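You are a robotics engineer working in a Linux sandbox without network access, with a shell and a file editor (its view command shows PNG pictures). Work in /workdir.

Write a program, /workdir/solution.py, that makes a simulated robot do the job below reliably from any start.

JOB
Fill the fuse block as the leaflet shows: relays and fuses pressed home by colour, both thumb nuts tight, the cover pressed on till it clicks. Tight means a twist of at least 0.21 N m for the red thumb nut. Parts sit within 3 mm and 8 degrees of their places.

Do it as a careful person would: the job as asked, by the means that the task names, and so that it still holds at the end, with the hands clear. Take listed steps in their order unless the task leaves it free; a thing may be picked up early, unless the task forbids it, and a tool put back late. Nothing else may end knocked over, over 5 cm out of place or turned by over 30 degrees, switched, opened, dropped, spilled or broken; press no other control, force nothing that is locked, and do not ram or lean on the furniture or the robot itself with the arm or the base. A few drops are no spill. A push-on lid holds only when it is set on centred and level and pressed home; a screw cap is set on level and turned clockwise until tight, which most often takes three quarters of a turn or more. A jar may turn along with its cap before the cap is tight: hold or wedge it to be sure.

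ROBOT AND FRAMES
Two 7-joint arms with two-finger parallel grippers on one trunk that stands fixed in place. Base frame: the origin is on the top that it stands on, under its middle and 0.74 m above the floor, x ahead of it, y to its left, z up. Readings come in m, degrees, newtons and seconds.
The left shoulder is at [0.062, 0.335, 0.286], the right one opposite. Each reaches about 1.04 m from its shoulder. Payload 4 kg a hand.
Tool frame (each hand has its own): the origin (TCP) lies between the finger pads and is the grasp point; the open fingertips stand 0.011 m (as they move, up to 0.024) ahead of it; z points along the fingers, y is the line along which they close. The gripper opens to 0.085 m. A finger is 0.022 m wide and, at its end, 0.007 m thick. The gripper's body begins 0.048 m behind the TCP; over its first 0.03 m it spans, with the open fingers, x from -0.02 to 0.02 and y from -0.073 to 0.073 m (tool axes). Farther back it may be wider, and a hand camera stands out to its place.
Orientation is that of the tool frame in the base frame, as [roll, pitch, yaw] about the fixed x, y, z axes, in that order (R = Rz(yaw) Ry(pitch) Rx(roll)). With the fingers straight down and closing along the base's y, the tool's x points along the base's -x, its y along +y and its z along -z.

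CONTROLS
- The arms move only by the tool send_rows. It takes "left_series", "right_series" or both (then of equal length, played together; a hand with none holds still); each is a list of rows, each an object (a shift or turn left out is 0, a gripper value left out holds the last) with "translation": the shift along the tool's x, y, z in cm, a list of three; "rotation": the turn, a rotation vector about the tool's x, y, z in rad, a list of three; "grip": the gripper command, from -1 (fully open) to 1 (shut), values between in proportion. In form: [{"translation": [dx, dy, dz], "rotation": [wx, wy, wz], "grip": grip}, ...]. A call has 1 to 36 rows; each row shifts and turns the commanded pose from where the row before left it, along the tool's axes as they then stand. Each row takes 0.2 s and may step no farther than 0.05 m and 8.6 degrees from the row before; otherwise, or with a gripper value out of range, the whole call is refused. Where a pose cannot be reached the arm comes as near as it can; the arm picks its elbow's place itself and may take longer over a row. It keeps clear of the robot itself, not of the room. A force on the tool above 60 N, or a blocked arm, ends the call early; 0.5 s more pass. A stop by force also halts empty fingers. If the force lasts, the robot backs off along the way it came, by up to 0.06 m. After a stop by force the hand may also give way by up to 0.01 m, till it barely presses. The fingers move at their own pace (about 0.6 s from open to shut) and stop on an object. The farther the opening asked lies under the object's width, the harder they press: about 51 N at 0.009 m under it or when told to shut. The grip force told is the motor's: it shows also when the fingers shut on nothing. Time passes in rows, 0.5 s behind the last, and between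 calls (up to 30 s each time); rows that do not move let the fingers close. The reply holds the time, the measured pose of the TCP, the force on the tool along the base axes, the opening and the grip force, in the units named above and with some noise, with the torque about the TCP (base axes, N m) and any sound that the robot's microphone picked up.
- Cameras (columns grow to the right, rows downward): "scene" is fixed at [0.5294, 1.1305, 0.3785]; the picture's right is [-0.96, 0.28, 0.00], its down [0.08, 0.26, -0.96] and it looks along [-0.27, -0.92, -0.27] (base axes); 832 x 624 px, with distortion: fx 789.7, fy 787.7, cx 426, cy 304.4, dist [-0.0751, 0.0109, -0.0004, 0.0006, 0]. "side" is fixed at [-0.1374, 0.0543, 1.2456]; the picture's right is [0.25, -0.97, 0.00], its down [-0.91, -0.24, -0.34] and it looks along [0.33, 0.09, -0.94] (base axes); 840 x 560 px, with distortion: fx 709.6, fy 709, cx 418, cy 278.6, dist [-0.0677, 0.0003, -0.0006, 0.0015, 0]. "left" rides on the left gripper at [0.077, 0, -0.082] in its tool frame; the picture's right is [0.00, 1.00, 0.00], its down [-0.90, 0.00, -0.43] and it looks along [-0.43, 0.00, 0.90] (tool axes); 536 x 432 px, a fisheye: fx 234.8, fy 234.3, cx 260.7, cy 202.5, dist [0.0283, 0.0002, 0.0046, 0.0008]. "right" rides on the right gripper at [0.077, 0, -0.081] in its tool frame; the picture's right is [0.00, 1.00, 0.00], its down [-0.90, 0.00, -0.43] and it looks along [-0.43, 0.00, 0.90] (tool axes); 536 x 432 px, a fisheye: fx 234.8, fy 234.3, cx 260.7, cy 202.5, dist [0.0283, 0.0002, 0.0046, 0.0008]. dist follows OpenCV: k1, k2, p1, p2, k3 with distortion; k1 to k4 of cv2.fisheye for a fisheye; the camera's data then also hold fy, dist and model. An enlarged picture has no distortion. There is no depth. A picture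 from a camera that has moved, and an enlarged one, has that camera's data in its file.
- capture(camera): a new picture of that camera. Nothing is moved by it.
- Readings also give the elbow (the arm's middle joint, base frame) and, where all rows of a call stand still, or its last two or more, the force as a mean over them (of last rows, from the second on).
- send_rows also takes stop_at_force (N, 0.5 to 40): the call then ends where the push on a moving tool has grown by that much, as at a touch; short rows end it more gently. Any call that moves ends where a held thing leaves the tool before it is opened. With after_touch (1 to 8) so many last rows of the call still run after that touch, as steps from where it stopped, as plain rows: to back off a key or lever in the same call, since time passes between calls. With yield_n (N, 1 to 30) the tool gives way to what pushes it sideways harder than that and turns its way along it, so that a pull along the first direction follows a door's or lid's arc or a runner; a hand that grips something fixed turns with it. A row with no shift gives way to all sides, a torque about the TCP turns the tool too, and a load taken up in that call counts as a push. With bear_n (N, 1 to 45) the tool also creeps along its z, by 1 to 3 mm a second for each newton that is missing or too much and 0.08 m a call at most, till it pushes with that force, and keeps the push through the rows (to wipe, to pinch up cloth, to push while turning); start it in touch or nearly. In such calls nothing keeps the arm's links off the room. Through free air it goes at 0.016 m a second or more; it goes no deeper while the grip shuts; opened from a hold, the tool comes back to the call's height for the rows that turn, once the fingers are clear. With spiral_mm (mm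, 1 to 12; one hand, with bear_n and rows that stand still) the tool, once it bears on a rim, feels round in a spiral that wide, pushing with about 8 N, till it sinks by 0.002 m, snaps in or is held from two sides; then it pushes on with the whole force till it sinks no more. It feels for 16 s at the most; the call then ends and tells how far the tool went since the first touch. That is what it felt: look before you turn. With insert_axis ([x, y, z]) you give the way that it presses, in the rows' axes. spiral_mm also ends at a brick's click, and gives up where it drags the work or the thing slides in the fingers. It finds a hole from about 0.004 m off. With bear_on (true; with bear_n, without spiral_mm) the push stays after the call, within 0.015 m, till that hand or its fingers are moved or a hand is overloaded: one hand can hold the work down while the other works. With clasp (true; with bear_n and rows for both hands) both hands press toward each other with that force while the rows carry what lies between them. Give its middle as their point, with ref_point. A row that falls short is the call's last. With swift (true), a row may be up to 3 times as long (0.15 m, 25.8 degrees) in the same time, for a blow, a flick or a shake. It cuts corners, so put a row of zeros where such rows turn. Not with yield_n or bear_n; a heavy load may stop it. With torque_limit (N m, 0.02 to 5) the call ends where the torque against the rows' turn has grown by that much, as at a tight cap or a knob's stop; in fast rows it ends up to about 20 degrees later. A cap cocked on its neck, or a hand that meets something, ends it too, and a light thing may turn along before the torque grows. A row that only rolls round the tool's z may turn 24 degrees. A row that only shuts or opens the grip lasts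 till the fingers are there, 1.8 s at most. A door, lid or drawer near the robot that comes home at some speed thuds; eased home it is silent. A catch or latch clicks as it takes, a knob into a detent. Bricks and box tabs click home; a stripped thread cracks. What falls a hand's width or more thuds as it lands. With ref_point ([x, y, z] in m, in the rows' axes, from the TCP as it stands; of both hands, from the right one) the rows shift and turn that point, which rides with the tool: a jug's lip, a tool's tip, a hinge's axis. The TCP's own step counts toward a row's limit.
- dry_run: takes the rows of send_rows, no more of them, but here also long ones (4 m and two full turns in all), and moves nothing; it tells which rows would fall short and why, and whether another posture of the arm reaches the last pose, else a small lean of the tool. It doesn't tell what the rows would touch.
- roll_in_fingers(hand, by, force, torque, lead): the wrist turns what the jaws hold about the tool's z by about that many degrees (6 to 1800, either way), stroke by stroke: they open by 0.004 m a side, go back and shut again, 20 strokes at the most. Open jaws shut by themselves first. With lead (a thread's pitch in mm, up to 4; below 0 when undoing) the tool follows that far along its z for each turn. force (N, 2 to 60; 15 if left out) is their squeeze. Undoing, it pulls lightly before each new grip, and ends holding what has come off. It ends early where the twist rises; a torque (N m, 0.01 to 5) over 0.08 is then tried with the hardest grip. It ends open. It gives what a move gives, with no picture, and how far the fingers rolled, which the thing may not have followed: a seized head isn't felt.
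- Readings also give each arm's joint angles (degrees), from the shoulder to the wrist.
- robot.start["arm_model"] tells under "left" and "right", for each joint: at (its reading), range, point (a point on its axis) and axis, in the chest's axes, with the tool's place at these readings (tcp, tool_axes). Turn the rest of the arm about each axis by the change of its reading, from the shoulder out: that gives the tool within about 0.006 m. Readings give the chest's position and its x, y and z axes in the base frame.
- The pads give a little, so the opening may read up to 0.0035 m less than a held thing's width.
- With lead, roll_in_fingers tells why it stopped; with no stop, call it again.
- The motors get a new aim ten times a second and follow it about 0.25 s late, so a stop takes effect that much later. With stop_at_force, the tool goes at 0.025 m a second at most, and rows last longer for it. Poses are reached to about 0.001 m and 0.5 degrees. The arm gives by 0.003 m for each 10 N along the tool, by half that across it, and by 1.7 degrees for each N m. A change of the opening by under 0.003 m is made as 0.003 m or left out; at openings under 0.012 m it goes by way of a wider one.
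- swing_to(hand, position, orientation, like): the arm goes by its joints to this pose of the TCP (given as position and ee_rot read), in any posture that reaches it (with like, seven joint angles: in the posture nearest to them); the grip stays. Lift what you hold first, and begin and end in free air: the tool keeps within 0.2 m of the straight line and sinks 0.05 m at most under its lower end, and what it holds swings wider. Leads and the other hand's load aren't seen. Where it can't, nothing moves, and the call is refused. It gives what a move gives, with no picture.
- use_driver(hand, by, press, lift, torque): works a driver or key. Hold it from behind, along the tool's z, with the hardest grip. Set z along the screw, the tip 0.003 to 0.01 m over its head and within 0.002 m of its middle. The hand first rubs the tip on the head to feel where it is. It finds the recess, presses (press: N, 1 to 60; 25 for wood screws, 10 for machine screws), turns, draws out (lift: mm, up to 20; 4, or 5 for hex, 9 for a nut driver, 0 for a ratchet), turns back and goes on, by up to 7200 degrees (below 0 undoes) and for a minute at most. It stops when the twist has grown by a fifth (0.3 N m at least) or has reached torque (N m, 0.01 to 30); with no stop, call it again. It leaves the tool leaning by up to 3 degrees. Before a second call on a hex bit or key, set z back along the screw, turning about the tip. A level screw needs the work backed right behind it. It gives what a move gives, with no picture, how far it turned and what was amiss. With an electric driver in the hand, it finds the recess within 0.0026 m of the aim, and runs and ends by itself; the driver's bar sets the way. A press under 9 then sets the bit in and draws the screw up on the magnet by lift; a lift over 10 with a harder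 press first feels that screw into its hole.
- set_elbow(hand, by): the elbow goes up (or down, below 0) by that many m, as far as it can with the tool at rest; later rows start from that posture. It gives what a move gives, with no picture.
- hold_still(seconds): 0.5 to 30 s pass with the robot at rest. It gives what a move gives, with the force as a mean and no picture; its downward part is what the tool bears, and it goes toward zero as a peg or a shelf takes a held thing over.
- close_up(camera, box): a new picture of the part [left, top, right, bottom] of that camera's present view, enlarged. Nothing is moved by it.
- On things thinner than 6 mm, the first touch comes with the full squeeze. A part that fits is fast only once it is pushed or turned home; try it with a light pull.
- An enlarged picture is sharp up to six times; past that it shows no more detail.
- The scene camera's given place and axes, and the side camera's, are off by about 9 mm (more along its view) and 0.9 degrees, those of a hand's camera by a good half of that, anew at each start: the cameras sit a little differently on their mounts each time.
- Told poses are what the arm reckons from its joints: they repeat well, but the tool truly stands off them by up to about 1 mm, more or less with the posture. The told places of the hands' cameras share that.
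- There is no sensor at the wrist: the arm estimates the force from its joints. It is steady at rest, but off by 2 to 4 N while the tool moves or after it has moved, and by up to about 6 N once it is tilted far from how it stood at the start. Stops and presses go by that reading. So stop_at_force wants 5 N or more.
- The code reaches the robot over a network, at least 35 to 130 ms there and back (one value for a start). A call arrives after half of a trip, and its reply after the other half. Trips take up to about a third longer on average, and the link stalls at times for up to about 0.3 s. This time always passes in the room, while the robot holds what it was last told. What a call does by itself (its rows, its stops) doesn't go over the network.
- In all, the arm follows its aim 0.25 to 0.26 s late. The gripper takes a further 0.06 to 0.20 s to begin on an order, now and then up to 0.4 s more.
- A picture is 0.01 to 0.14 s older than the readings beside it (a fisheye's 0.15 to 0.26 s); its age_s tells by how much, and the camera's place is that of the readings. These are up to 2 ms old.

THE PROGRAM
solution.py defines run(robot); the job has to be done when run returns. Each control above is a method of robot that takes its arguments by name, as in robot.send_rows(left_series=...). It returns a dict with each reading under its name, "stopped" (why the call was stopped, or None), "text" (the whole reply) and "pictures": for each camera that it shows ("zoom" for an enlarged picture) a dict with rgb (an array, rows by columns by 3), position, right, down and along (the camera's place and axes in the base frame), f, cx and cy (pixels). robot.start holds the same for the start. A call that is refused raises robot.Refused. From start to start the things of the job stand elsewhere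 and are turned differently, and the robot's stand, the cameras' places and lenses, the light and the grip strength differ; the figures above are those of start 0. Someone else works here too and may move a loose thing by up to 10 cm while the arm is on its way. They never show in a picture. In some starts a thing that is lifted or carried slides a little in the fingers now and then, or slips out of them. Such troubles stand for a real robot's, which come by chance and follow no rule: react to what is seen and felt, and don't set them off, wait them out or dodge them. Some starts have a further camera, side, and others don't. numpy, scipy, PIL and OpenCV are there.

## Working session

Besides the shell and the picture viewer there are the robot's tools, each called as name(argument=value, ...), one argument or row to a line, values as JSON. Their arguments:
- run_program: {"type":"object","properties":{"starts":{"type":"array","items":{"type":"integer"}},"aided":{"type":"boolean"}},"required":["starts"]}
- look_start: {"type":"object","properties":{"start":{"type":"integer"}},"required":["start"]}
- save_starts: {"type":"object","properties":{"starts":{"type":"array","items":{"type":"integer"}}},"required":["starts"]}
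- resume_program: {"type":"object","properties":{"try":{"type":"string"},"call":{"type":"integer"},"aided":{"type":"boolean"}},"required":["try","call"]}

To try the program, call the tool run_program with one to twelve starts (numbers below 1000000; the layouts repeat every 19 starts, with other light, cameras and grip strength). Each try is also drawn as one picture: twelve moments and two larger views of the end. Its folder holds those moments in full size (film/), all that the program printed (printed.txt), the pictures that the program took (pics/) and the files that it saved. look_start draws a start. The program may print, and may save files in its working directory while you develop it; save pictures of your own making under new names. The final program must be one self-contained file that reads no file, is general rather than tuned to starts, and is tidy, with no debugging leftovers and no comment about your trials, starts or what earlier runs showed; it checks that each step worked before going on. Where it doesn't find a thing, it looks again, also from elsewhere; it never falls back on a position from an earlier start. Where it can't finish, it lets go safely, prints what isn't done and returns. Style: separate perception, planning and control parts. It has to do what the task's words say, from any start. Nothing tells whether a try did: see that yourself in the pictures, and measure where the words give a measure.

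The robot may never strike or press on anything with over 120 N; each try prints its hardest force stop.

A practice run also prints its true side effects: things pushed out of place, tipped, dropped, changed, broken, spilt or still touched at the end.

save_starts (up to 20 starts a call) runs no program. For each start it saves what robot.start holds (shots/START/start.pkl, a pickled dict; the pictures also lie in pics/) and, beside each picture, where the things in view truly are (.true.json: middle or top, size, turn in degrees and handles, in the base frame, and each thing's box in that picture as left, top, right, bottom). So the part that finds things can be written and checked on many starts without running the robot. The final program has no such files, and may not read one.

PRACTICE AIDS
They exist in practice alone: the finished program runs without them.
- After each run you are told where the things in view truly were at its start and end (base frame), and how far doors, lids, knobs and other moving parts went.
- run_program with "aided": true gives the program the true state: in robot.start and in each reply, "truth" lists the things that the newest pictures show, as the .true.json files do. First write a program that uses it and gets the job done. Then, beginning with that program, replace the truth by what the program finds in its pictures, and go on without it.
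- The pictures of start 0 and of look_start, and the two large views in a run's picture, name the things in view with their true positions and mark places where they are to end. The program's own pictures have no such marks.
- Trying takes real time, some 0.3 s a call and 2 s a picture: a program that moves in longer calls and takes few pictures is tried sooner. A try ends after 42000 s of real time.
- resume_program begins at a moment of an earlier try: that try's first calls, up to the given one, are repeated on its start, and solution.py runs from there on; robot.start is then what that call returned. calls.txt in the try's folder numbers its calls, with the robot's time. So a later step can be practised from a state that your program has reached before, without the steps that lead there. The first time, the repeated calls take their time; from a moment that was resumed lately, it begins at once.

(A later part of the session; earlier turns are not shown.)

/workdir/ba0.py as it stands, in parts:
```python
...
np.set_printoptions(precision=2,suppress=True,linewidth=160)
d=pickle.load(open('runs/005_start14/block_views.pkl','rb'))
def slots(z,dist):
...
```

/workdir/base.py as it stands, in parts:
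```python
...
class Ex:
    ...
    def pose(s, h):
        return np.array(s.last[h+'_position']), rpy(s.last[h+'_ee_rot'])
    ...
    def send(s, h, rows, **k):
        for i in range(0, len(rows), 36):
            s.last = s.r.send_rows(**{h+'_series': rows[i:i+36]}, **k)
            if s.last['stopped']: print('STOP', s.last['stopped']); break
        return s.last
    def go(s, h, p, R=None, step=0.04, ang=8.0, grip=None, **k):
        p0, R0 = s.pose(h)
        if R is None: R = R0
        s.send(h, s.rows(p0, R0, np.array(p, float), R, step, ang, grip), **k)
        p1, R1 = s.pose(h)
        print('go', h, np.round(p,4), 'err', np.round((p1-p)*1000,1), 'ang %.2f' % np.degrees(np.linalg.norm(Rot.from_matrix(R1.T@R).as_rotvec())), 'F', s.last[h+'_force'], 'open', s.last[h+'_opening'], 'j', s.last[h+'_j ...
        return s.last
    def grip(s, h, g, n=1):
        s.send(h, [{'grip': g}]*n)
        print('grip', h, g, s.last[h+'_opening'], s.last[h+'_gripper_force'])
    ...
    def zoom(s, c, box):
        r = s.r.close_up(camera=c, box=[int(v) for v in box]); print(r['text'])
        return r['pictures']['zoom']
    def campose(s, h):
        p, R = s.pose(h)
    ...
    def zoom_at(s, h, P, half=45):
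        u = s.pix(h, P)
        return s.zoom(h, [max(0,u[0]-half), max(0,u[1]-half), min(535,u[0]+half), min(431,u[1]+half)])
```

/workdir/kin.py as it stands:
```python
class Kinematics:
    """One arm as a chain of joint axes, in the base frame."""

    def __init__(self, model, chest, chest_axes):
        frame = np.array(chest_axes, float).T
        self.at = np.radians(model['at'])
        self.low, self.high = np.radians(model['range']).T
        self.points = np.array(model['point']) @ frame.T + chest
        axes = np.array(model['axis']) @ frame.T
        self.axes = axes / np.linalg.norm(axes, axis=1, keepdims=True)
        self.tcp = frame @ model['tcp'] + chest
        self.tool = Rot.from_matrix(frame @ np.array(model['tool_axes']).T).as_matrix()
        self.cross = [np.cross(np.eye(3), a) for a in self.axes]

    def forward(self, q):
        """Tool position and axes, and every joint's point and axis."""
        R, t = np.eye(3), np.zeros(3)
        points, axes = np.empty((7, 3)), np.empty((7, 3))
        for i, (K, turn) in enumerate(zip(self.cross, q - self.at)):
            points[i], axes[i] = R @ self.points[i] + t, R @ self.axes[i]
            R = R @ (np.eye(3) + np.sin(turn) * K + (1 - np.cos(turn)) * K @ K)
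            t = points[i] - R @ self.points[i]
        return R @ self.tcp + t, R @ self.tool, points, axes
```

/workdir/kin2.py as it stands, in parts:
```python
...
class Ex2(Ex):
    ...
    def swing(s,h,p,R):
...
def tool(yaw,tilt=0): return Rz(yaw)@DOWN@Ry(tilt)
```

View /workdir/v/a.png

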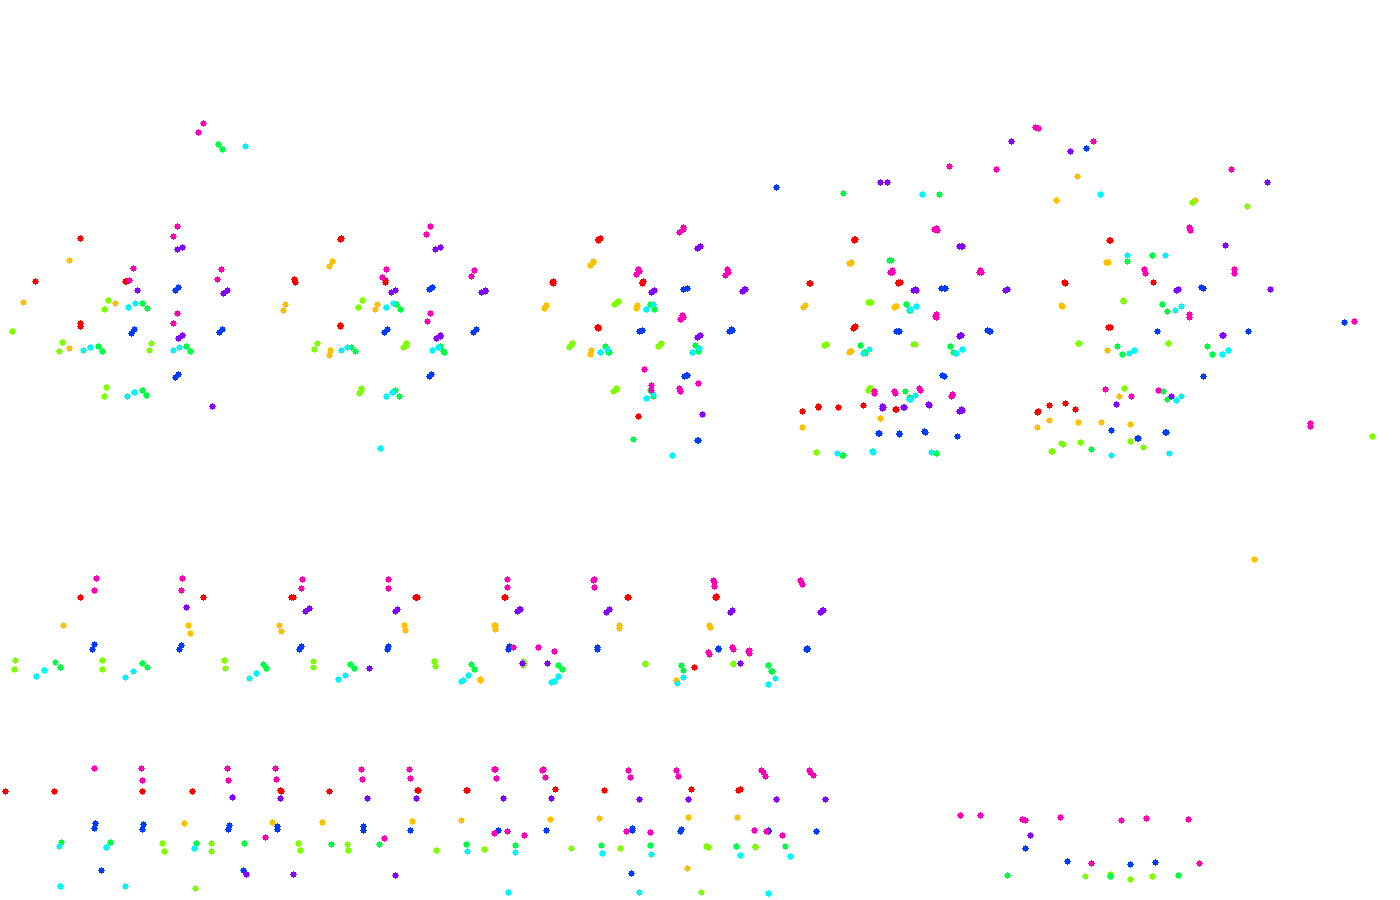

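```bash
cd /workdir; cat > ba1.py <<'E'
import pickle,numpy as np,cv2
from scipy.spatial.transform import Rotation as Rot
from scipy.optimize import least_squares
from scipy.spatial import cKDTree
np.set_printoptions(precision=2,suppress=True,linewidth=160)
V=pickle.load(open('ba_views.pkl','rb'))
px=[]
for x in (177,430,683,936,1189): px+=[(x,228),(x-43,270),(x+43,270),(x,316)]
for x in (96,182,302,388,507,594,714,801): px.append((x,579))
for x in (94,142,227,275,361,409,495,543,628,677,762,810): px.append((x,769))
px=np.array(px,float)
M=np.c_[0.42-px[:,1]/5000,0.37-px[:,0]/5000,np.full(len(px),0.036)]
def cam(v,h,mode):
    if mode=='cam': c,A=v['c'],v['A']
    else:
        A=v['R']@Rot.from_euler('xyz',[-25.5,0,90],degrees=True).as_matrix(); c=v['p']+v['R']@[0.077,0,-0.0813]
    return c+A@h[:3], A@Rot.from_rotvec(h[3:6]).as_matrix()
def proj(v,c,A,P):
    q=(P-c)@A; return q[:,:2]/q[:,2:]*v['f']+v['c0']
def onplane(v,c,A,z):
    r=np.c_[(v['uv']-v['c0'])/v['f'],np.ones(len(v['uv']))]@A.T
    return c+r*((z-c[2])/r[:,2])[:,None]
def assoc(h,M,mode,search,tol):
    out=[]
    t=cKDTree(M[:,:2])
    for v in V:
        P=onplane(v,*cam(v,h,mode),M[:,2].mean())[:,:2]
        best=None
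        for dx in np.arange(-search,search+1e-9,0.001):
            for dy in np.arange(-search,search+1e-9,0.001):
                dd,_=t.query(P+[dx,dy]); s=np.exp(-(dd/0.002)**2).sum()
                if best is None or s>best[0]: best=(s,dx,dy)
        dd,ii=t.query(P+best[1:]); k=dd<tol
        out.append((v['uv'][k],ii[k]))
    return out
for mode in ('cam','tool'):
  h=np.zeros(6); Mx=M.copy()
  for it in range(3):
    AS=assoc(h,Mx,mode,0.024 if it==0 else 0.002,0.003)
    def res(x,per=False):
        o=[]
        for j,(v,(uv,ii)) in enumerate(zip(V,AS)):
            c,A=cam(v,x,mode); P=x[6:].reshape(-1,3)[ii]
            e=(proj(v,c,A,P)-uv)*(((P-c)@A)[:,2:]/v['f']*1000)
            o.append(e if per else e.ravel()*(1 if j%4 else 0.05))
        return o if per else np.r_[np.concatenate(o),(x[:3])*10]
    r=least_squares(res,np.r_[h,Mx.ravel()],loss='soft_l1',f_scale=0.3,x_scale=1e-3,max_nfev=30)
    h=r.x[:6]; Mx=r.x[6:].reshape(-1,3)
    print(mode,it,h[:3]*1000,np.degrees(h[3:]),'cost',r.cost)
  for j,e in enumerate(res(r.x,True)): print(j,len(e),e.mean(0),e.std(0),end=' | ' if j%2==0 else '\n')
  if mode=='cam': print(Mx*1000); pickle.dump((h,Mx,AS),open('ba_res.pkl','wb'))
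E
python3 ba1.py
```

```text
cam 0 [  3.06 -14.94  20.1 ] [ 0.4  -1.88  2.86] cost 12.134960026919428
cam 1 [  2.04 -12.95  16.11] [ 0.4  -1.37  1.7 ] cost 13.329672946835203
cam 2 [  2.04 -12.95  16.11] [ 0.4  -1.37  1.7 ] cost 13.329672946524457
0 34 [0.17 0.21] [0.24 0.17] | 1 8 [0.29 0.19] [0.05 0.08]
2 14 [0.06 0.06] [0.08 0.09] | 3 20 [-0.11  0.14] [0.13 0.09]
4 29 [-0.56 -0.06] [0.41 0.25] | 5 6 [ 0.01 -0.1 ] [0.04 0.02]
6 11 [0.12 0.05] [0.07 0.05] | 7 19 [0.12 0.01] [0.07 0.04]
8 26 [-0.6  -0.78] [0.62 0.32] | 9 8 [ 0.2  -0.42] [0.19 0.07]
10 15 [-0.27 -0.15] [0.17 0.08] | 11 18 [-0.24  0.02] [0.08 0.03]
12 40 [0.79 0.71] [0.24 0.33] | 13 9 [-0.21 -0.23] [0.12 0.07]
14 16 [ 0.09 -0.18] [0.04 0.08] | 15 16 [ 0.08 -0.24] [0.04 0.05]
16 29 [-0.6   0.72] [0.18 1.06] | 17 8 [0.51 0.25] [0.13 0.03]
18 10 [0.69 0.07] [0.07 0.16] | 19 14 [0.37 0.24] [0.08 0.1 ]
20 37 [ 0.36 -0.08] [0.2  0.34] | 21 11 [-0.07  0.12] [0.04 0.07]
22 17 [-0.08  0.05] [0.06 0.05] | 23 20 [-0.13 -0.01] [0.08 0.07]
24 33 [-0.    0.33] [0.18 0.21] | 25 10 [-0.32 -0.06] [0.06 0.05]
26 13 [-0.35 -0.16] [0.08 0.04] | 27 12 [-0.26 -0.29] [0.13 0.1 ]
28 39 [0.98 0.88] [0.55 0.69] | 29 16 [0.53 0.09] [0.2  0.05]
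30 23 [0.02 0.05] [0.1  0.06] | 31 26 [-0.06  0.08] [0.06 0.09]
[[369.55 333.5   29.77]
 [361.98 342.18  29.66]
 [361.31 325.61  29.64]
 [353.33 334.21  29.66]
 [367.72 286.15  29.59]
 [360.12 294.84  29.48]
 [359.44 278.19  29.53]
 [351.45 286.77  29.73]
 [365.85 238.62  29.53]
 [358.22 247.33  29.57]
 [357.67 230.71  29.5 ]
 [349.6  239.35  29.45]
 [363.99 191.25  29.97]
 [356.42 199.93  29.86]
 [355.76 183.32  29.89]
 [347.82 191.92  29.84]
 [362.25 144.09  30.23]
 [354.66 152.71  30.18]
 [354.04 136.05  30.12]
 [346.07 144.74  30.2 ]
 [303.97 351.18  31.18]
 [303.31 334.9   31.2 ]
 [302.47 312.54  31.28]
 [301.75 296.43  31.13]
 [300.92 274.12  31.07]
 [300.21 257.92  30.94]
 [299.3  235.48  30.9 ]
 [298.71 219.21  31.04]
 [267.31 355.23  24.73]
 [266.9  346.02  24.71]
 [266.22 329.43  24.75]
 [265.88 320.18  24.88]
 [265.22 303.62  24.92]
 [264.95 294.44  25.39]
 [264.16 277.94  24.79]
 [263.77 268.71  24.79]
 [263.14 252.2   24.74]
 [262.74 242.92  24.77]
 [261.91 226.36  24.82]
 [261.67 217.15  25.09]]
tool 0 [ 0.5  -8.49  7.49] [ 0.67 -0.64 -0.05] cost 7.569913098168013
tool 1 [-1.23 -6.62  3.63] [ 0.65  0.17 -1.7 ] cost 8.30620307034489
tool 2 [-1.23 -6.57  3.5 ] [ 0.64  0.16 -1.69] cost 8.281342845461477
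0 34 [0.14 0.27] [0.2  0.12] | 1 8 [0.18 0.08] [0.07 0.03]
2 14 [-0.11  0.05] [0.05 0.06] | 3 21 [-0.19  0.19] [0.07 0.06]
4 28 [-0.37  0.06] [0.39 0.25] | 5 6 [0.15 0.01] [0.1  0.03]
6 11 [0.09 0.08] [0.04 0.06] | 7 19 [0.09 0.03] [0.04 0.04]
8 26 [-0.39 -0.63] [0.48 0.28] | 9 8 [ 0.21 -0.25] [0.15 0.06]
10 15 [-0.13 -0.  ] [0.12 0.08] | 11 18 [-0.07  0.16] [0.05 0.03]
12 40 [0.99 0.85] [0.15 0.2 ] | 13 9 [0.09 0.09] [0.08 0.06]
14 16 [0.27 0.01] [0.04 0.1 ] | 15 16 [ 0.26 -0.15] [0.07 0.12]
16 28 [-0.96  0.45] [0.17 0.1 ] | 17 8 [ 0.01 -0.22] [0.12 0.04]
18 10 [ 0.27 -0.31] [0.09 0.09] | 19 14 [-0.03 -0.14] [0.07 0.06]
20 37 [ 0.35 -0.04] [0.16 0.25] | 21 11 [-0.06  0.08] [0.09 0.03]
22 17 [-0.14  0.03] [0.12 0.08] | 23 20 [-0.16 -0.05] [0.12 0.06]
24 33 [0.24 0.51] [0.19 0.2 ] | 25 10 [-0.02  0.1 ] [0.03 0.02]
26 13 [-0.06  0.13] [0.03 0.07] | 27 12 [-0.04  0.22] [0.06 0.07]
28 39 [0.8  0.81] [0.56 0.59] | 29 16 [ 0.34 -0.06] [0.11 0.04]
30 23 [-0.05 -0.12] [0.08 0.08] | 31 26 [-0.13 -0.13] [0.08 0.09]
```

```bash
cd /workdir; cat >> kin2.py <<'E'
def settle(e,h,n=2): e.send(h,[{}]*n)
E
cat base.py kin.py kin2.py > solution.py; cat >> solution.py <<'E'
def run(robot):
    e = Ex2(robot)
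    e.swing('right',[0.35,-0.4,0.33],tool(90))
    e.swing('left',[0.36,0.23,0.30],tool(60))
    data=[]
    B=np.array([0.31,0.24,0.03])
    for yaw,tilt,z in [(60,0,0.15),(90,25,0.12),(90,-20,0.12),(135,0,0.12),(180,-25,0.14),(180,0,0.09),(180,25,0.15),(-135,15,0.12),(-90,-20,0.12),(-90,25,0.12),(-60,0,0.2)]:
        R=tool(yaw,tilt); ax=R@[-0.3,0,0.95]
        c=B-ax*(z+0.06); p=c-R@[0.077,0,-0.082]
        if e.K['left'].best(p,R) is None: print('skip',yaw,tilt); continue
        e.go('left',p,R); settle(e,'left',3)
        for dy in (-0.07,0.0,0.07):
            z_=e.zoom_at('left',B+[0.01,dy,0],75); data.append((z_,e.pose('left')))
    pickle.dump(data,open('block_views.pkl','wb'))
    e.go('left',[0.36,0.24,0.12],tool(-90),grip=0.85)
    for P in [(0.36,0.239),(0.30,0.266),(0.265,0.299),(0.33,0.2),(0.31,0.09)]:
        e.go('left',[*P,0.08],tool(-90),grip=0.85)
        e.send('left',[{'translation':[0,0,0.2]}]*35,stop_at_force=6); print('touch',P,e.last['left_opening'],e.last['left_position'],e.last['left_force'])
        e.go('left',[*P,0.08],tool(-90))
E
python3 - <<'E'
import re
s=open('/workdir/solution.py').read()
s=s.replace("; print(r['text'])\n        return r['pictures']['zoom']","\n        return r['pictures']['zoom']").replace("(0.31,0.09)]","]")
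open('/workdir/solution.py','w').write(s)
s=open('/workdir/base.py').read()
s=s.replace("; print(r['text'])\n        return r['pictures']['zoom']","\n        return r['pictures']['zoom']")
open('/workdir/base.py','w').write(s)
E
```

```text
(no output)
```

run_program(
  starts=[14],
)

```text
start 14: the program ran to its end; ended at 64 s after 65 calls; force stops 0; side effects: none; picture: runs/006_start14/film.png
truly, at the start (base frame, m): main fuse middle [0.333, -0.156, 0.028], turned -90.0 degrees; black plug-in relay middle [0.383, -0.072, 0.025], turned -90.0 degrees; grey plug-in relay middle [0.476, -0.036, 0.014], turned 162.0 degrees; green plug-in relay middle [0.383, -0.12, 0.025], turned -90.0 degrees; black plug-in relay middle [0.311, -0.241, 0.014], turned 24.0 degrees; grey plug-in relay middle [0.383, -0.024, 0.025], turned -90.0 degrees; orange maxi fuse middle [0.325, -0.056, 0.023], turned -90.0 degrees; blue maxi fuse middle [0.348, 0.082, 0.004], turned -77.0 degrees; green maxi fuse middle [0.325, -0.098, 0.023], turned -90.0 degrees; red maxi fuse middle [0.325, -0.014, 0.023], turned -90.0 degrees; red blade fuse middle [0.15, 0.065, 0.002], turned -156.0 degrees; blue blade fuse middle [0.118, 0.185, 0.002], turned 9.0 degrees; beige blade fuse middle [0.269, -0.113, 0.021], turned -90.0 degrees; yellow blade fuse middle [0.211, 0.09, 0.002], turned -25.0 degrees; blue blade fuse middle [0.099, 0.027, 0.002], turned 31.0 degrees; green blade fuse middle [0.269, -0.026, 0.021], turned -90.0 degrees
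truly, at the end (base frame, m): main fuse middle [0.333, -0.156, 0.028], turned -90.0 degrees; black plug-in relay middle [0.383, -0.072, 0.025], turned -90.0 degrees; grey plug-in relay middle [0.476, -0.036, 0.014], turned 162.0 degrees; green plug-in relay middle [0.383, -0.12, 0.025], turned -90.0 degrees; black plug-in relay middle [0.311, -0.241, 0.014], turned 24.0 degrees; grey plug-in relay middle [0.383, -0.024, 0.025], turned -90.0 degrees; orange maxi fuse middle [0.325, -0.056, 0.023], turned -90.0 degrees; blue maxi fuse middle [0.348, 0.082, 0.004], turned -77.0 degrees; green maxi fuse middle [0.325, -0.098, 0.023], turned -90.0 degrees; red maxi fuse middle [0.325, -0.014, 0.023], turned -90.0 degrees; red blade fuse middle [0.15, 0.065, 0.002], turned -156.0 degrees; blue blade fuse middle [0.118, 0.185, 0.002], turned 9.0 degrees; beige blade fuse middle [0.269, -0.113, 0.021], turned -90.0 degrees; yellow blade fuse middle [0.211, 0.09, 0.002], turned -25.0 degrees; blue blade fuse middle [0.099, 0.027, 0.002], turned 31.0 degrees; green blade fuse middle [0.269, -0.026, 0.021], turned -90.0 degrees
4, 28.3, 73.8, 139.6, -55.8, 58.9, -23.3]
go left [0.31   0.1815 0.1009] err [-1.   0.1 -0.6] ang 0.10 F [0.3, 0.5, -0.5] open 0.0851 j [96.8, 60.2, 84.0, 120.3, -39.6, 65.2, -82.3]
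go left [0.3095 0.2409 0.195 ] err [-0.1  0.4  0. ] ang 0.36 F [-1.4, -0.2, -1.5] open 0.0851 j [90.0, 37.5, 108.2, 128.3, -38.2, 70.3, -82.5]
go left [0.36 0.24 0.12] err [0.9 0.6 0.2] ang 0.14 F [-0.6, 0.2, -0.4] open 0.0064 j [70.2, 37.3, 78.7, 128.0, -46.9, 54.2, -52.3]
go left [0.36  0.239 0.08 ] err [-0.3  0.   0.2] ang 0.24 F [0.3, 1.8, -1.7] open 0.0064 j [65.1, 40.9, 71.0, 130.8, -55.1, 48.8, -46.5]
STOP stopped in row 6 (left hand): the force on the tool changed by as much as was asked; the commanded pose now lies on the row's line, as far along as the tool got
touch (0.36, 0.239) 0.0064 [0.3597, 0.2389, 0.0721] [-0.1, 0.9, -0.6]
go left [0.36  0.239 0.08 ] err [-0.1 -0.6  0.2] ang 0.22 F [1.8, 0.7, -2.9] open 0.0064 j [65.1, 40.7, 70.7, 130.9, -55.1, 48.6, -46.6]
go left [0.3   0.266 0.08 ] err [-0.3  0.5  0. ] ang 0.41 F [-1.2, 1.0, -1.3] open 0.0064 j [65.6, 34.3, 72.8, 142.0, -55.4, 41.4, -38.7]
STOP stopped in row 5 (left hand): the force on the tool changed by as much as was asked; the commanded pose now lies on the row's line, as far along as the tool got
touch (0.3, 0.266) 0.0064 [0.3003, 0.2657, 0.0737] [-0.7, 1.0, -0.9]
go left [0.3   0.266 0.08 ] err [-0.6  0.9 -0.2] ang 0.22 F [-0.3, -0.5, -2.5] open 0.0064 j [65.6, 34.4, 72.7, 141.9, -55.2, 41.4, -39.0]
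go left [0.265 0.299 0.08 ] err [ 17.4 -15.3   0.3] ang 0.30 F [-0.7, -0.6, -0.9] open 0.0064 j [43.2, 19.8, 39.7, 145.0, -33.1, 22.9, -64.3]
STOP stopped in row 8 (left hand): the force on the tool changed by as much as was asked; the commanded pose now lies on the row's line, as far along as the tool got
touch (0.265, 0.299) 0.0064 [0.2816, 0.283, 0.0677] [1.0, 1.1, -2.5]
go left [0.265 0.299 0.08 ] err [2.7 0.4 0.6] ang 0.41 F [-1.0, 1.6, -0.9] open 0.0064 j [-44.7, 42.9, -78.8, 144.9, 64.6, 47.3, -175.0]
go left [0.33 0.2  0.08] err [-2.   0.  -0.6] ang 0.24 F [-0.1, 2.2, -1.6] open 0.0064 j [-16.2, 37.7, -59.2, 130.5, 53.1, 41.3, -171.8]
STOP stopped in row 10 (left hand): the force on the tool changed by as much as was asked; the commanded pose now lies on the row's line, as far along as the tool got
touch (0.33, 0.2) 0.0064 [0.3279, 0.1999, 0.066] [-0.4, 1.9, -0.4]
go left [0.33 0.2  0.08] err [-0.5  0.4  0.1] ang 0.24 F [-0.1, 0.5, -1.8] open 0.0064 j [-7.6, 30.6, -44.4, 130.6, 41.0, 33.3, -158.6]
```

```bash
cd /workdir; sed -i 's/005_start14/006_start14/; s/-0.035)/-0.045)/' ba0.py; python3 ba0.py; cat > ba1.py <<'E'
import pickle,numpy as np,cv2
from scipy.spatial.transform import Rotation as Rot
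from scipy.optimize import least_squares
from scipy.spatial import cKDTree
np.set_printoptions(precision=2,suppress=True,linewidth=160)
V=pickle.load(open('ba_views.pkl','rb'))
h,M,_=pickle.load(open('ba_res.pkl','rb'))
M=M+[0,0,0.018]
def cam(v,h,mode):
    if mode=='cam': c,A=v['c'],v['A']
    else:
        A=v['R']@Rot.from_euler('xyz',[-25.5,0,90],degrees=True).as_matrix(); c=v['p']+v['R']@[0.077,0,-0.0813]
    return c+A@h[:3], A@Rot.from_rotvec(h[3:6]).as_matrix()
def proj(v,c,A,P):
    q=(P-c)@A; return q[:,:2]/q[:,2:]*v['f']+v['c0']
def onplane(v,c,A,z):
    r=np.c_[(v['uv']-v['c0'])/v['f'],np.ones(len(v['uv']))]@A.T
    return c+r*((z-c[2])/r[:,2])[:,None]
def assoc(h,M,mode,search,tol):
    out=[]
    for v in V:
        c,A=cam(v,h,mode)
        P=onplane(v,c,A,0.047)[:,:2]
        Mp=c+(M-c)*((0.047-c[2])/(M[:,2]-c[2]))[:,None]; t=cKDTree(Mp[:,:2])
        g=np.arange(-search,search+1e-9,0.001); G=np.stack(np.meshgrid(g,g),-1).reshape(-1,2)
        dd,_=t.query(P[None]+G[:,None]); s=np.exp(-(dd/0.002)**2).sum(1)
        dd,ii=t.query(P+G[s.argmax()]); k=dd<tol
        out.append((v['uv'][k],ii[k]))
    return out
for mode in ('cam','tool'):
  h=np.array([0,-0.005,0,0,0,0.]); Mx=M.copy()
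  for it in range(3):
    AS=assoc(h,Mx,mode,0.016 if it==0 else 0.002,0.003)
    def res(x,per=False):
        o=[]; x=x/1000
        for j,(v,(uv,ii)) in enumerate(zip(V,AS)):
            c,A=cam(v,x,mode); P=x[6:].reshape(-1,3)[ii]
            e=(proj(v,c,A,P)-uv)*(0.16/v['f']*1000)
            o.append(e if per else e.ravel())
        return o if per else np.concatenate(o)
    r=least_squares(res,np.r_[h,Mx.ravel()]*1000,method='lm' if it<2 else 'trf',loss='linear' if it<2 else 'soft_l1',f_scale=0.3)
    h=r.x[:6]/1000; Mx=r.x[6:].reshape(-1,3)/1000
    print(mode,it,h[:3]*1000,np.degrees(h[3:]),'cost',r.cost)
  for j,e in enumerate(res(r.x,True)): print(j,len(e),e.mean(0),e.std(0),end=' | ' if j%3<2 else '\n')
  c=Mx[8:12].mean(0); u=Mx[16:20].mean(0)-Mx[:4].mean(0); yaw=np.arctan2(u[1],u[0]); print('yaw',np.degrees(yaw),c*1000)
  L=(Mx-[c[0],c[1],0])@Rot.from_euler('z',yaw).as_matrix()*1000
  if mode=='tool': print(L.T)
E
python3 ba1.py
```

```text
[25, 32, 31, 18, 15, 20, 12, 11, 8, 8, 19, 18, 2, 9, 13, 3, 11, 14, 18, 22, 25, 14, 19, 23, 18, 34, 29, 34, 43, 43]
cam 0 [ 0.5  -4.73 -2.77] [ 0.59 -0.51 -1.06] cost 758.8386993554514
cam 1 [ 0.64 -4.65  0.76] [ 0.62 -0.71  0.01] cost 4.5012479903831775
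cam 2 [ 0.64 -4.65  0.76] [ 0.62 -0.71  0.01] cost 7.7683961541731215
0 9 [0.29 0.04] [0.79 0.28] | 1 18 [-0.05  0.04] [0.04 0.05] | 2 25 [-0.04  0.02] [0.05 0.05]
3 0 [nan nan] [nan nan] | 4 4 [-0.28 -0.01] [0.06 0.08] | 5 12 [-0.23  0.19] [0.05 0.13]
6 6 [ 0.56 -0.63] [1.08 1.41] | 7 10 [0.13 0.02] [0.09 0.03] | 8 8 [ 0.09 -0.04] [0.05 0.03]
9 1 [-0.18 -0.14] [0. 0.] | 10 14 [-0.11  0.02] [0.07 0.05] | 11 16 [-0.14  0.08] [0.07 0.06]
12 1 [0.   0.09] [0. 0.] | 13 9 [0.11 0.02] [0.06 0.06] | 14 13 [ 0.16 -0.04] [0.07 0.06]
15 1 [0.14 0.05] [0. 0.] | 16 9 [0.19 0.02] [0.07 0.1 ] | 17 13 [0.26 0.04] [0.08 0.08]
18 1 [-0.04 -0.17] [0. 0.] | 19 12 [ 0.05 -0.06] [0.07 0.05] | 20 18 [ 0.02 -0.06] [0.08 0.07]
21 9 [-0.02 -0.04] [0.04 0.06] | 22 9 [-0.14 -0.07] [0.07 0.07] | 23 11 [-0.06 -0.05] [0.1  0.06]
24 11 [-0.15 -0.06] [0.49 0.71] | 25 22 [-0.05 -0.02] [0.08 0.07] | 26 22 [-0.03 -0.07] [0.08 0.1 ]
27 11 [ 0.05 -0.15] [0.06 0.07] | 28 17 [-0.01 -0.1 ] [0.09 0.07] | 29 19 [-0.02 -0.01] [0.1  0.07]
yaw -90.29963115776003 [357.28 240.2   47.02]
tool 0 [-0.15 -5.08 -0.48] [ 0.58 -0.39 -0.75] cost 817.513866514976
tool 1 [ 0.48 -4.54  0.58] [ 0.64 -0.68  0.05] cost 3.0119098544390313
tool 2 [ 0.49 -4.54  0.61] [ 0.65 -0.68  0.04] cost 2.7451173766882344
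0 8 [-0.03  0.08] [0.03 0.03] | 1 18 [-0.05  0.03] [0.04 0.04] | 2 26 [-0.04  0.03] [0.06 0.06]
3 0 [nan nan] [nan nan] | 4 4 [-0.21  0.03] [0.06 0.09] | 5 12 [-0.15  0.27] [0.08 0.14]
6 5 [-0.01 -0.01] [0.03 0.02] | 7 10 [-0.   -0.01] [0.09 0.04] | 8 8 [-0.05 -0.08] [0.05 0.04]
9 1 [-0.03 -0.1 ] [0. 0.] | 10 14 [0.05 0.01] [0.05 0.04] | 11 16 [0.01 0.06] [0.07 0.05]
12 1 [0.12 0.04] [0. 0.] | 13 9 [ 0.14 -0.03] [0.04 0.05] | 14 13 [ 0.06 -0.09] [0.09 0.03]
15 1 [0.07 0.02] [0. 0.] | 16 9 [0.03 0.06] [0.07 0.09] | 17 13 [0.08 0.04] [0.07 0.07]
18 1 [ 0.04 -0.09] [0. 0.] | 19 12 [ 0.08 -0.02] [0.06 0.05] | 20 18 [0.09 0.06] [0.09 0.07]
21 9 [0.03 0.01] [0.03 0.05] | 22 9 [-0.08 -0.01] [0.05 0.04] | 23 11 [-0.07  0.03] [0.09 0.04]
24 10 [-0.02  0.01] [0.06 0.09] | 25 22 [-0.04 -0.1 ] [0.05 0.06] | 26 22 [-0.03 -0.07] [0.04 0.07]
27 11 [-0.   -0.13] [0.04 0.05] | 28 18 [-0.01 -0.09] [0.08 0.06] | 29 19 [ 0.03 -0.01] [0.1  0.04]
yaw -73.91789695813182 [357.86 239.71  47.25]
[[-8.89e+01 -9.92e+01 -8.32e+01 -9.35e+01 -4.33e+01 -5.35e+01 -3.76e+01 -4.79e+01  2.28e+00 -7.95e+00  7.97e+00 -2.30e+00  4.78e+01  3.76e+01  5.35e+01
   5.76e+10  9.33e+01  8.30e+01  9.89e+01  8.70e+10 -1.22e+02 -1.06e+02 -8.49e+01 -6.93e+01 -4.78e+01 -3.22e+01 -1.09e+01  4.71e+00 -1.35e+02 -1.26e+02
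  -1.10e+02 -1.01e+02 -8.52e+01 -7.64e+01 -6.05e+01 -5.15e+01 -3.59e+01 -2.70e+01 -1.10e+01 -3.44e+09]
 [ 3.44e+01  2.92e+01  2.46e+01  1.90e+01  2.11e+01  1.58e+01  1.11e+01  5.50e+00  7.66e+00  2.43e+00 -2.24e+00 -7.85e+00 -5.67e+00 -1.10e+01 -1.57e+01
   6.76e+10 -1.91e+01 -2.44e+01 -2.90e+01  1.80e+02 -2.48e+01 -2.94e+01 -3.58e+01 -4.03e+01 -4.66e+01 -5.12e+01 -5.74e+01 -6.20e+01 -5.94e+01 -6.20e+01
  -6.67e+01 -6.93e+01 -7.39e+01 -7.65e+01 -8.12e+01 -8.38e+01 -8.83e+01 -9.10e+01 -9.56e+01 -2.50e+10]
 [ 4.72e+01  4.71e+01  4.71e+01  4.71e+01  4.72e+01  4.71e+01  4.72e+01  4.72e+01  4.73e+01  4.72e+01  4.73e+01  4.72e+01  4.73e+01  4.74e+01  4.75e+01
   1.91e+10  4.74e+01  4.77e+01  4.76e+01 -5.78e+10  4.85e+01  4.85e+01  4.86e+01  4.86e+01  4.87e+01  4.86e+01  4.86e+01  4.87e+01  4.27e+01  4.27e+01
   4.27e+01  4.28e+01  4.28e+01  4.25e+01  4.26e+01  4.29e+01  4.25e+01  4.25e+01  4.26e+01 -8.66e+10]]/workdir/ba1.py:44: RuntimeWarning: Mean of empty slice.
  for j,e in enumerate(res(r.x,True)): print(j,len(e),e.mean(0),e.std(0),end=' | ' if j%3<2 else '\n')
numpy/_core/_methods.py:136: RuntimeWarning: invalid value encountered in divide
  ret = um.true_divide(
numpy/_core/_methods.py:222: RuntimeWarning: Degrees of freedom <= 0 for slice
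  ret = _var(a, axis=axis, dtype=dtype, out=out, ddof=ddof,
numpy/_core/_methods.py:180: RuntimeWarning: invalid value encountered in divide
  arrmean = um.true_divide(arrmean, div, out=arrmean,
numpy/_core/_methods.py:211: RuntimeWarning: invalid value encountered in divide
  ret = um.true_divide(
```

```bash
cd /workdir; cat > ba2.py <<'E'
exec(open('ba1.py').read().split("for mode in")[0])
h=np.array([0.00049,-0.00454,0.00061,*np.radians([.65,-.68,.04])])
def model(g):
    L=[]
    for i in range(5):
        x=(i-2)*g[0]; L+=[(x,g[1],g[4]),(x-g[2],0,g[4]),(x+g[2],0,g[4]),(x,g[3],g[4])]
    for i in range(4): L+=[(g[5]+i*g[6]+s*g[7],g[8],g[9]) for s in(-1,1)]
    for i in range(6): L+=[(g[10]+i*g[11]+s*g[12],g[13],g[14]) for s in(-1,1)]
    return np.array(L)/1000
def world(x):
    return model(x[9:])@Rot.from_euler('z',x[8],degrees=True).as_matrix().T+[x[6]/1000,x[7]/1000,0]
x=np.r_[h*1000,357.8,239.7,-92.2,47.4,8,8.3,-8.4,47.2,-101,38.5,8.1,-60,48.6,-108,25.8,4.6,-98,42.7]
for it in range(3):
    AS=assoc(x[:6]/1000,world(x),'tool',0.0,0.003)
    def res(x):
        o=[];W=world(x)
        for v,(uv,ii) in zip(V,AS):
            c,A=cam(v,x[:6]/1000,'tool'); o.append(((proj(v,c,A,W[ii])-uv)*(0.16/v['f']*1000)).ravel())
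        return np.concatenate(o)
    r=least_squares(res,x,loss='soft_l1',f_scale=0.2); x=r.x; print(len(r.fun)//2,r.fun.std(),x)
np.save('cal14.npy',x)
E
python3 ba2.py
```

```text
252 0.10634368876134243 [   0.49   -4.47    0.55   11.76  -11.86   -0.33  357.96  239.77  -90.23   47.51    7.92    8.3    -8.28   47.24 -101.99   38.65    8.13  -58.31   48.59
 -108.     25.8     4.6   -98.     42.7 ]
339 0.10774220712827996 [   0.4    -4.51    0.51   11.42  -11.26   -0.9   357.98  239.82  -90.18   47.49    7.92    8.3    -8.29   47.26 -101.99   38.65    8.13  -58.32   48.6
 -107.97   25.79    4.61  -95.06   42.68]
345 0.10802531923514729 [   0.4    -4.52    0.49   11.37  -11.23   -0.86  357.99  239.82  -90.18   47.49    7.92    8.3    -8.29   47.26 -102.     38.65    8.13  -58.32   48.6
 -107.99   25.79    4.61  -95.06   42.65]
```

```bash
cd /workdir; cat > sweep.py <<'E'
import pickle,numpy as np,cv2
from scipy.spatial.transform import Rotation as Rot
x=np.load('cal14.npy'); h=x[:6]/1000
def mk(z,p,R,h=h):
    A=R@Rot.from_euler('xyz',[-25.5,0,90],degrees=True).as_matrix(); c=p+R@[0.077,0,-0.0813]
    return dict(c=c+A@h[:3],A=A@Rot.from_rotvec(h[3:6]).as_matrix(),f=z['f'],c0=np.array([z['cx'],z['cy']]),rgb=z['rgb'])
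def rect(v,P):
    q=(P-v['c'])@v['A']; uv=(q[...,:2]/q[...,2:]*v['f']+v['c0']).astype(np.float32)
    im=cv2.remap(v['rgb'],uv[...,0],uv[...,1],cv2.INTER_LINEAR).astype(np.float32)
    im[(uv.min(-1)<0)|(uv.max(-1)>535)]=np.nan
    return im
if __name__=='__main__':
    import warnings; warnings.simplefilter('ignore')
    V=[mk(z,p,R) for z,(p,R) in pickle.load(open('runs/006_start14/block_views.pkl','rb'))]
    Rb=Rot.from_euler('z',x[8],degrees=True).as_matrix(); o=np.array([x[6],x[7],0])/1000
    def grid(x0,x1,y0,y1,z,s):
        X,Y=np.meshgrid(np.arange(x0,x1,1/s),np.arange(y1,y0,-1/s)); return np.stack([X,Y,0*X+z],-1)/1000@Rb.T+o
    def var(box,z):
        st=np.array([rect(v,grid(*box,z,3)).mean(-1) for v in V]); st=np.array([s for s in st if not np.isnan(s).any()])
        st=(st-st.mean((1,2),keepdims=True))/st.std((1,2),keepdims=True)
        return np.median(st,0).std()
    for name,box in [('text',(50,110,-112,-100)),('textFAN',(-12,12,-32,-22))]:
        zs=np.arange(28,46,0.5); s=[var(box,z) for z in zs]; print(name,zs[np.argmax(s)])
    zt=zs[np.argmax(s)]
    im=np.nanmedian([rect(v,grid(-135,135,-125,55,zt,6)) for v in V],0); im=np.nan_to_num(im).astype(np.uint8).copy()
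    for X in range(-130,135,10): cv2.line(im,((X+135)*6,0),((X+135)*6,12),(255,255,0),1); cv2.putText(im,str(X),((X+135)*6-10,24),0,0.35,(255,255,0))
    for Y in range(-120,55,10): cv2.line(im,(0,(55-Y)*6),(12,(55-Y)*6),(255,255,0),1); cv2.putText(im,str(Y),(14,(55-Y)*6+3),0,0.35,(255,255,0))
    cv2.imwrite('v/a.png',im[...,::-1])
E
python3 sweep.py
```

```text
bash:  1626 Killed                     python3 sweep.py
```

View /workdir/v/a.png

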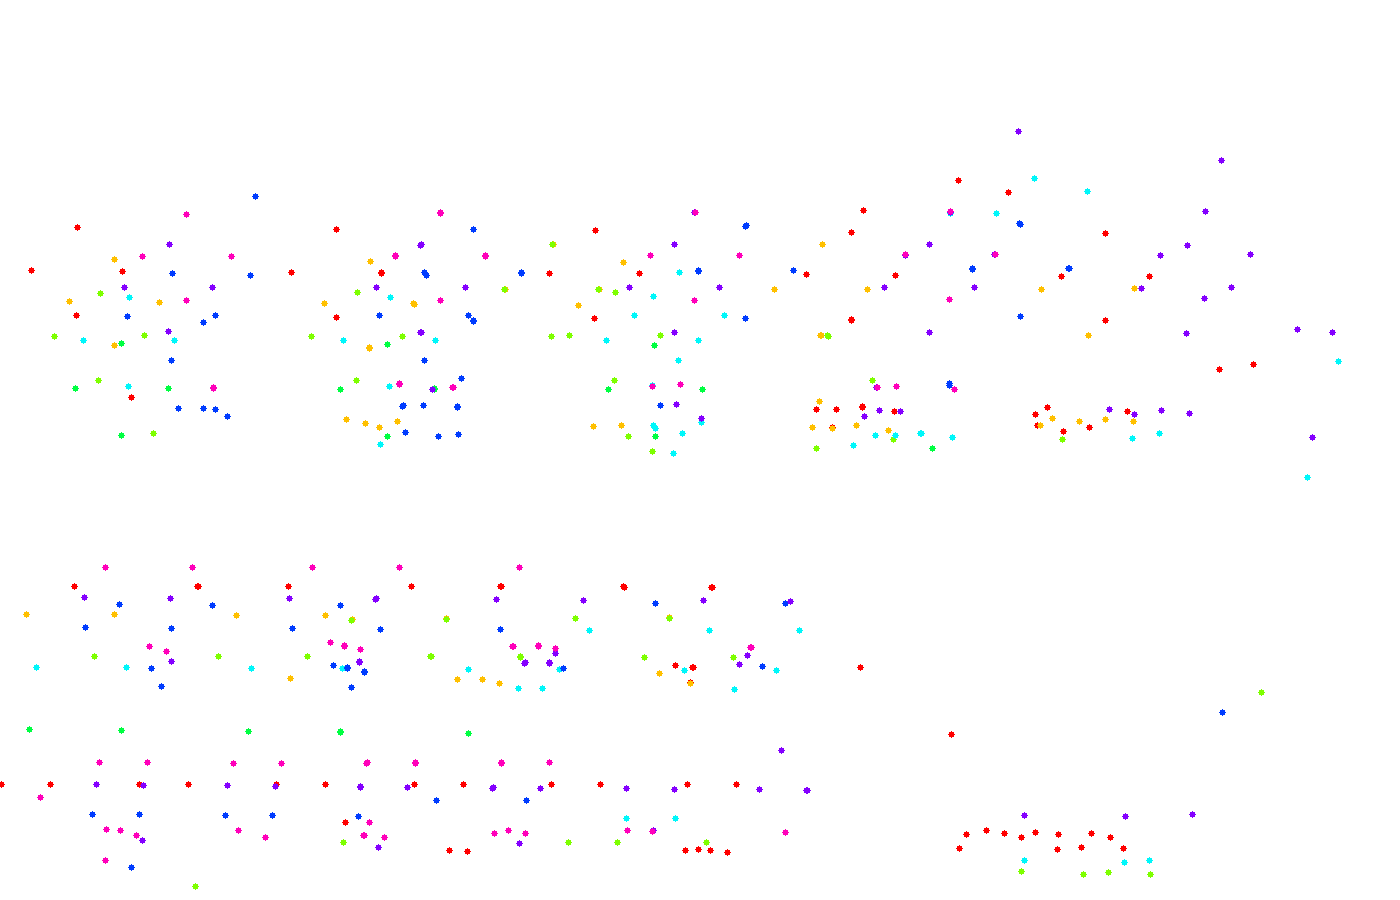

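```bash
cd /workdir; python3 - <<'E'
s=open('sweep.py').read()
s=s.replace("im=np.nanmedian([rect(v,grid(-135,135,-125,55,zt,6)) for v in V],0);","G=grid(-135,135,-125,55,zt,6); im=np.concatenate([np.nanmedian([rect(v,G[i:i+60]) for v in V],0) for i in range(0,len(G),60)]);")
open('sweep.py','w').write(s)
E
python3 sweep.py
```

```text
text 33.0
textFAN 34.5
```

View /workdir/v/a.png

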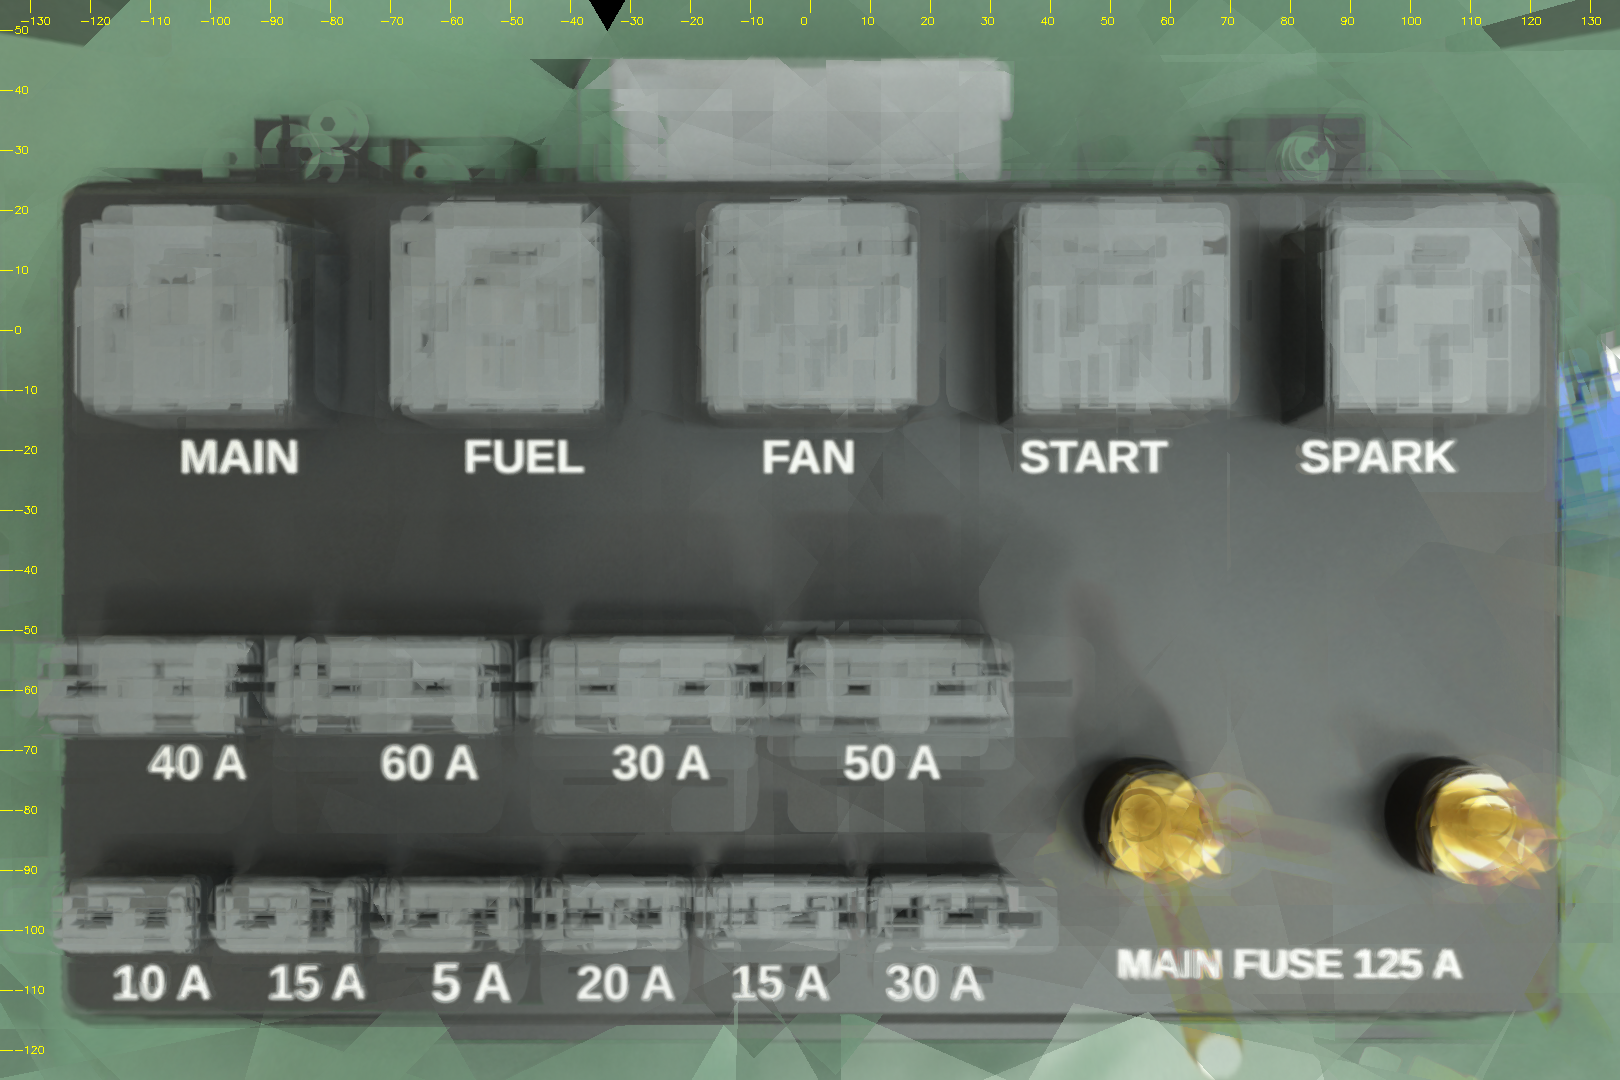

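```bash
cd /workdir
cat >> kin2.py <<'E'
def views(e,h,name,P,specs,half,data):
    P=np.array(P,float)
    for yaw,tilt,d in specs:
        R=tool(yaw,tilt); ax=R@[-0.3,0,0.95]
        p=P-ax*d-R@[0.077,0,-0.082]
        if e.K[h].best(p,R) is None: print('skip',name,yaw,tilt); continue
        p0,R0=e.pose(h)
        if p0[2]<0.2: e.go(h,[p0[0],p0[1],0.2])
        if not e.swing(h,[p[0],p[1],max(p[2],0.2)],R): continue
        e.go(h,p,R); settle(e,h,2)
        for k,hf in enumerate(half): data.append((name,e.zoom_at(h,P,hf),e.pose(h),e.last[h+'_opening']))
E
sed -i "s/        print('go', h, np.round(p,4)/        if np.linalg.norm(p1-p)>0.002 or s.loud: print('go', h, np.round(p,4)/; s/s.n=0/s.n=0; s.loud=False/" base.py
cat base.py kin.py kin2.py > solution.py; cat >> solution.py <<'E'
def run(robot):
    e = Ex2(robot); data=[]
    e.swing('right',[0.35,-0.55,0.33],tool(90))
    e.swing('left',[0.36,0.23,0.30],tool(60))
    S=[(0,0,0.16),(60,35,0.17),(-100,35,0.17),(180,0,0.16),(120,-20,0.17)]
    views(e,'left','stud',[0.277,0.16,0.05],[(90,45,0.17),(180,35,0.17),(-90,30,0.17),(0,-20,0.17)],[60],data)
    views(e,'left','tray',[0.33,-0.07,0.02],[(0,0,0.28),(90,10,0.28),(-90,10,0.28),(180,0,0.28)],[110],data)
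    views(e,'left','main',[0.333,-0.156,0.028],S,[65],data)
    views(e,'left','relay',[0.476,-0.036,0.014],S,[45],data)
    views(e,'left','maxi',[0.348,0.082,0.004],S,[45],data)
    views(e,'left','blade',[0.15,0.065,0.002],S,[35],data)
    views(e,'left','nut',[0.2,-0.165,0.008],S,[55],data)
    views(e,'left','upblade',[0.269,-0.026,0.025],S[:4],[45],data)
    views(e,'left','cover',[0.29,0.48,0.04],[(0,0,0.3),(90,20,0.3),(-90,20,0.3),(180,10,0.3),(90,0,0.2)],[120],data)
    e.go('left',e.pose('left')[0]*[1,1,0]+[0,0,0.3])
    e.swing('left',[0.36,0.15,0.33],tool(-90,-55))
    for yaw in (0,90):
        e.swing('right',[0.36,-0.15,0.25],tool(yaw+15*0))
        for g in (-1,0.55):
            e.grip('right',g,4)
            data.append(('grip',e.zoom_at('left',[0.36,-0.15,0.30],100),e.pose('left'),(e.pose('right'),e.last['right_opening'])))
            data.append(('grip',e.zoom_at('left',[0.36,-0.15,0.26],45),e.pose('left'),(e.pose('right'),e.last['right_opening'])))
    pickle.dump(data,open('views.pkl','wb'))
E
```

```text
(no output)
```

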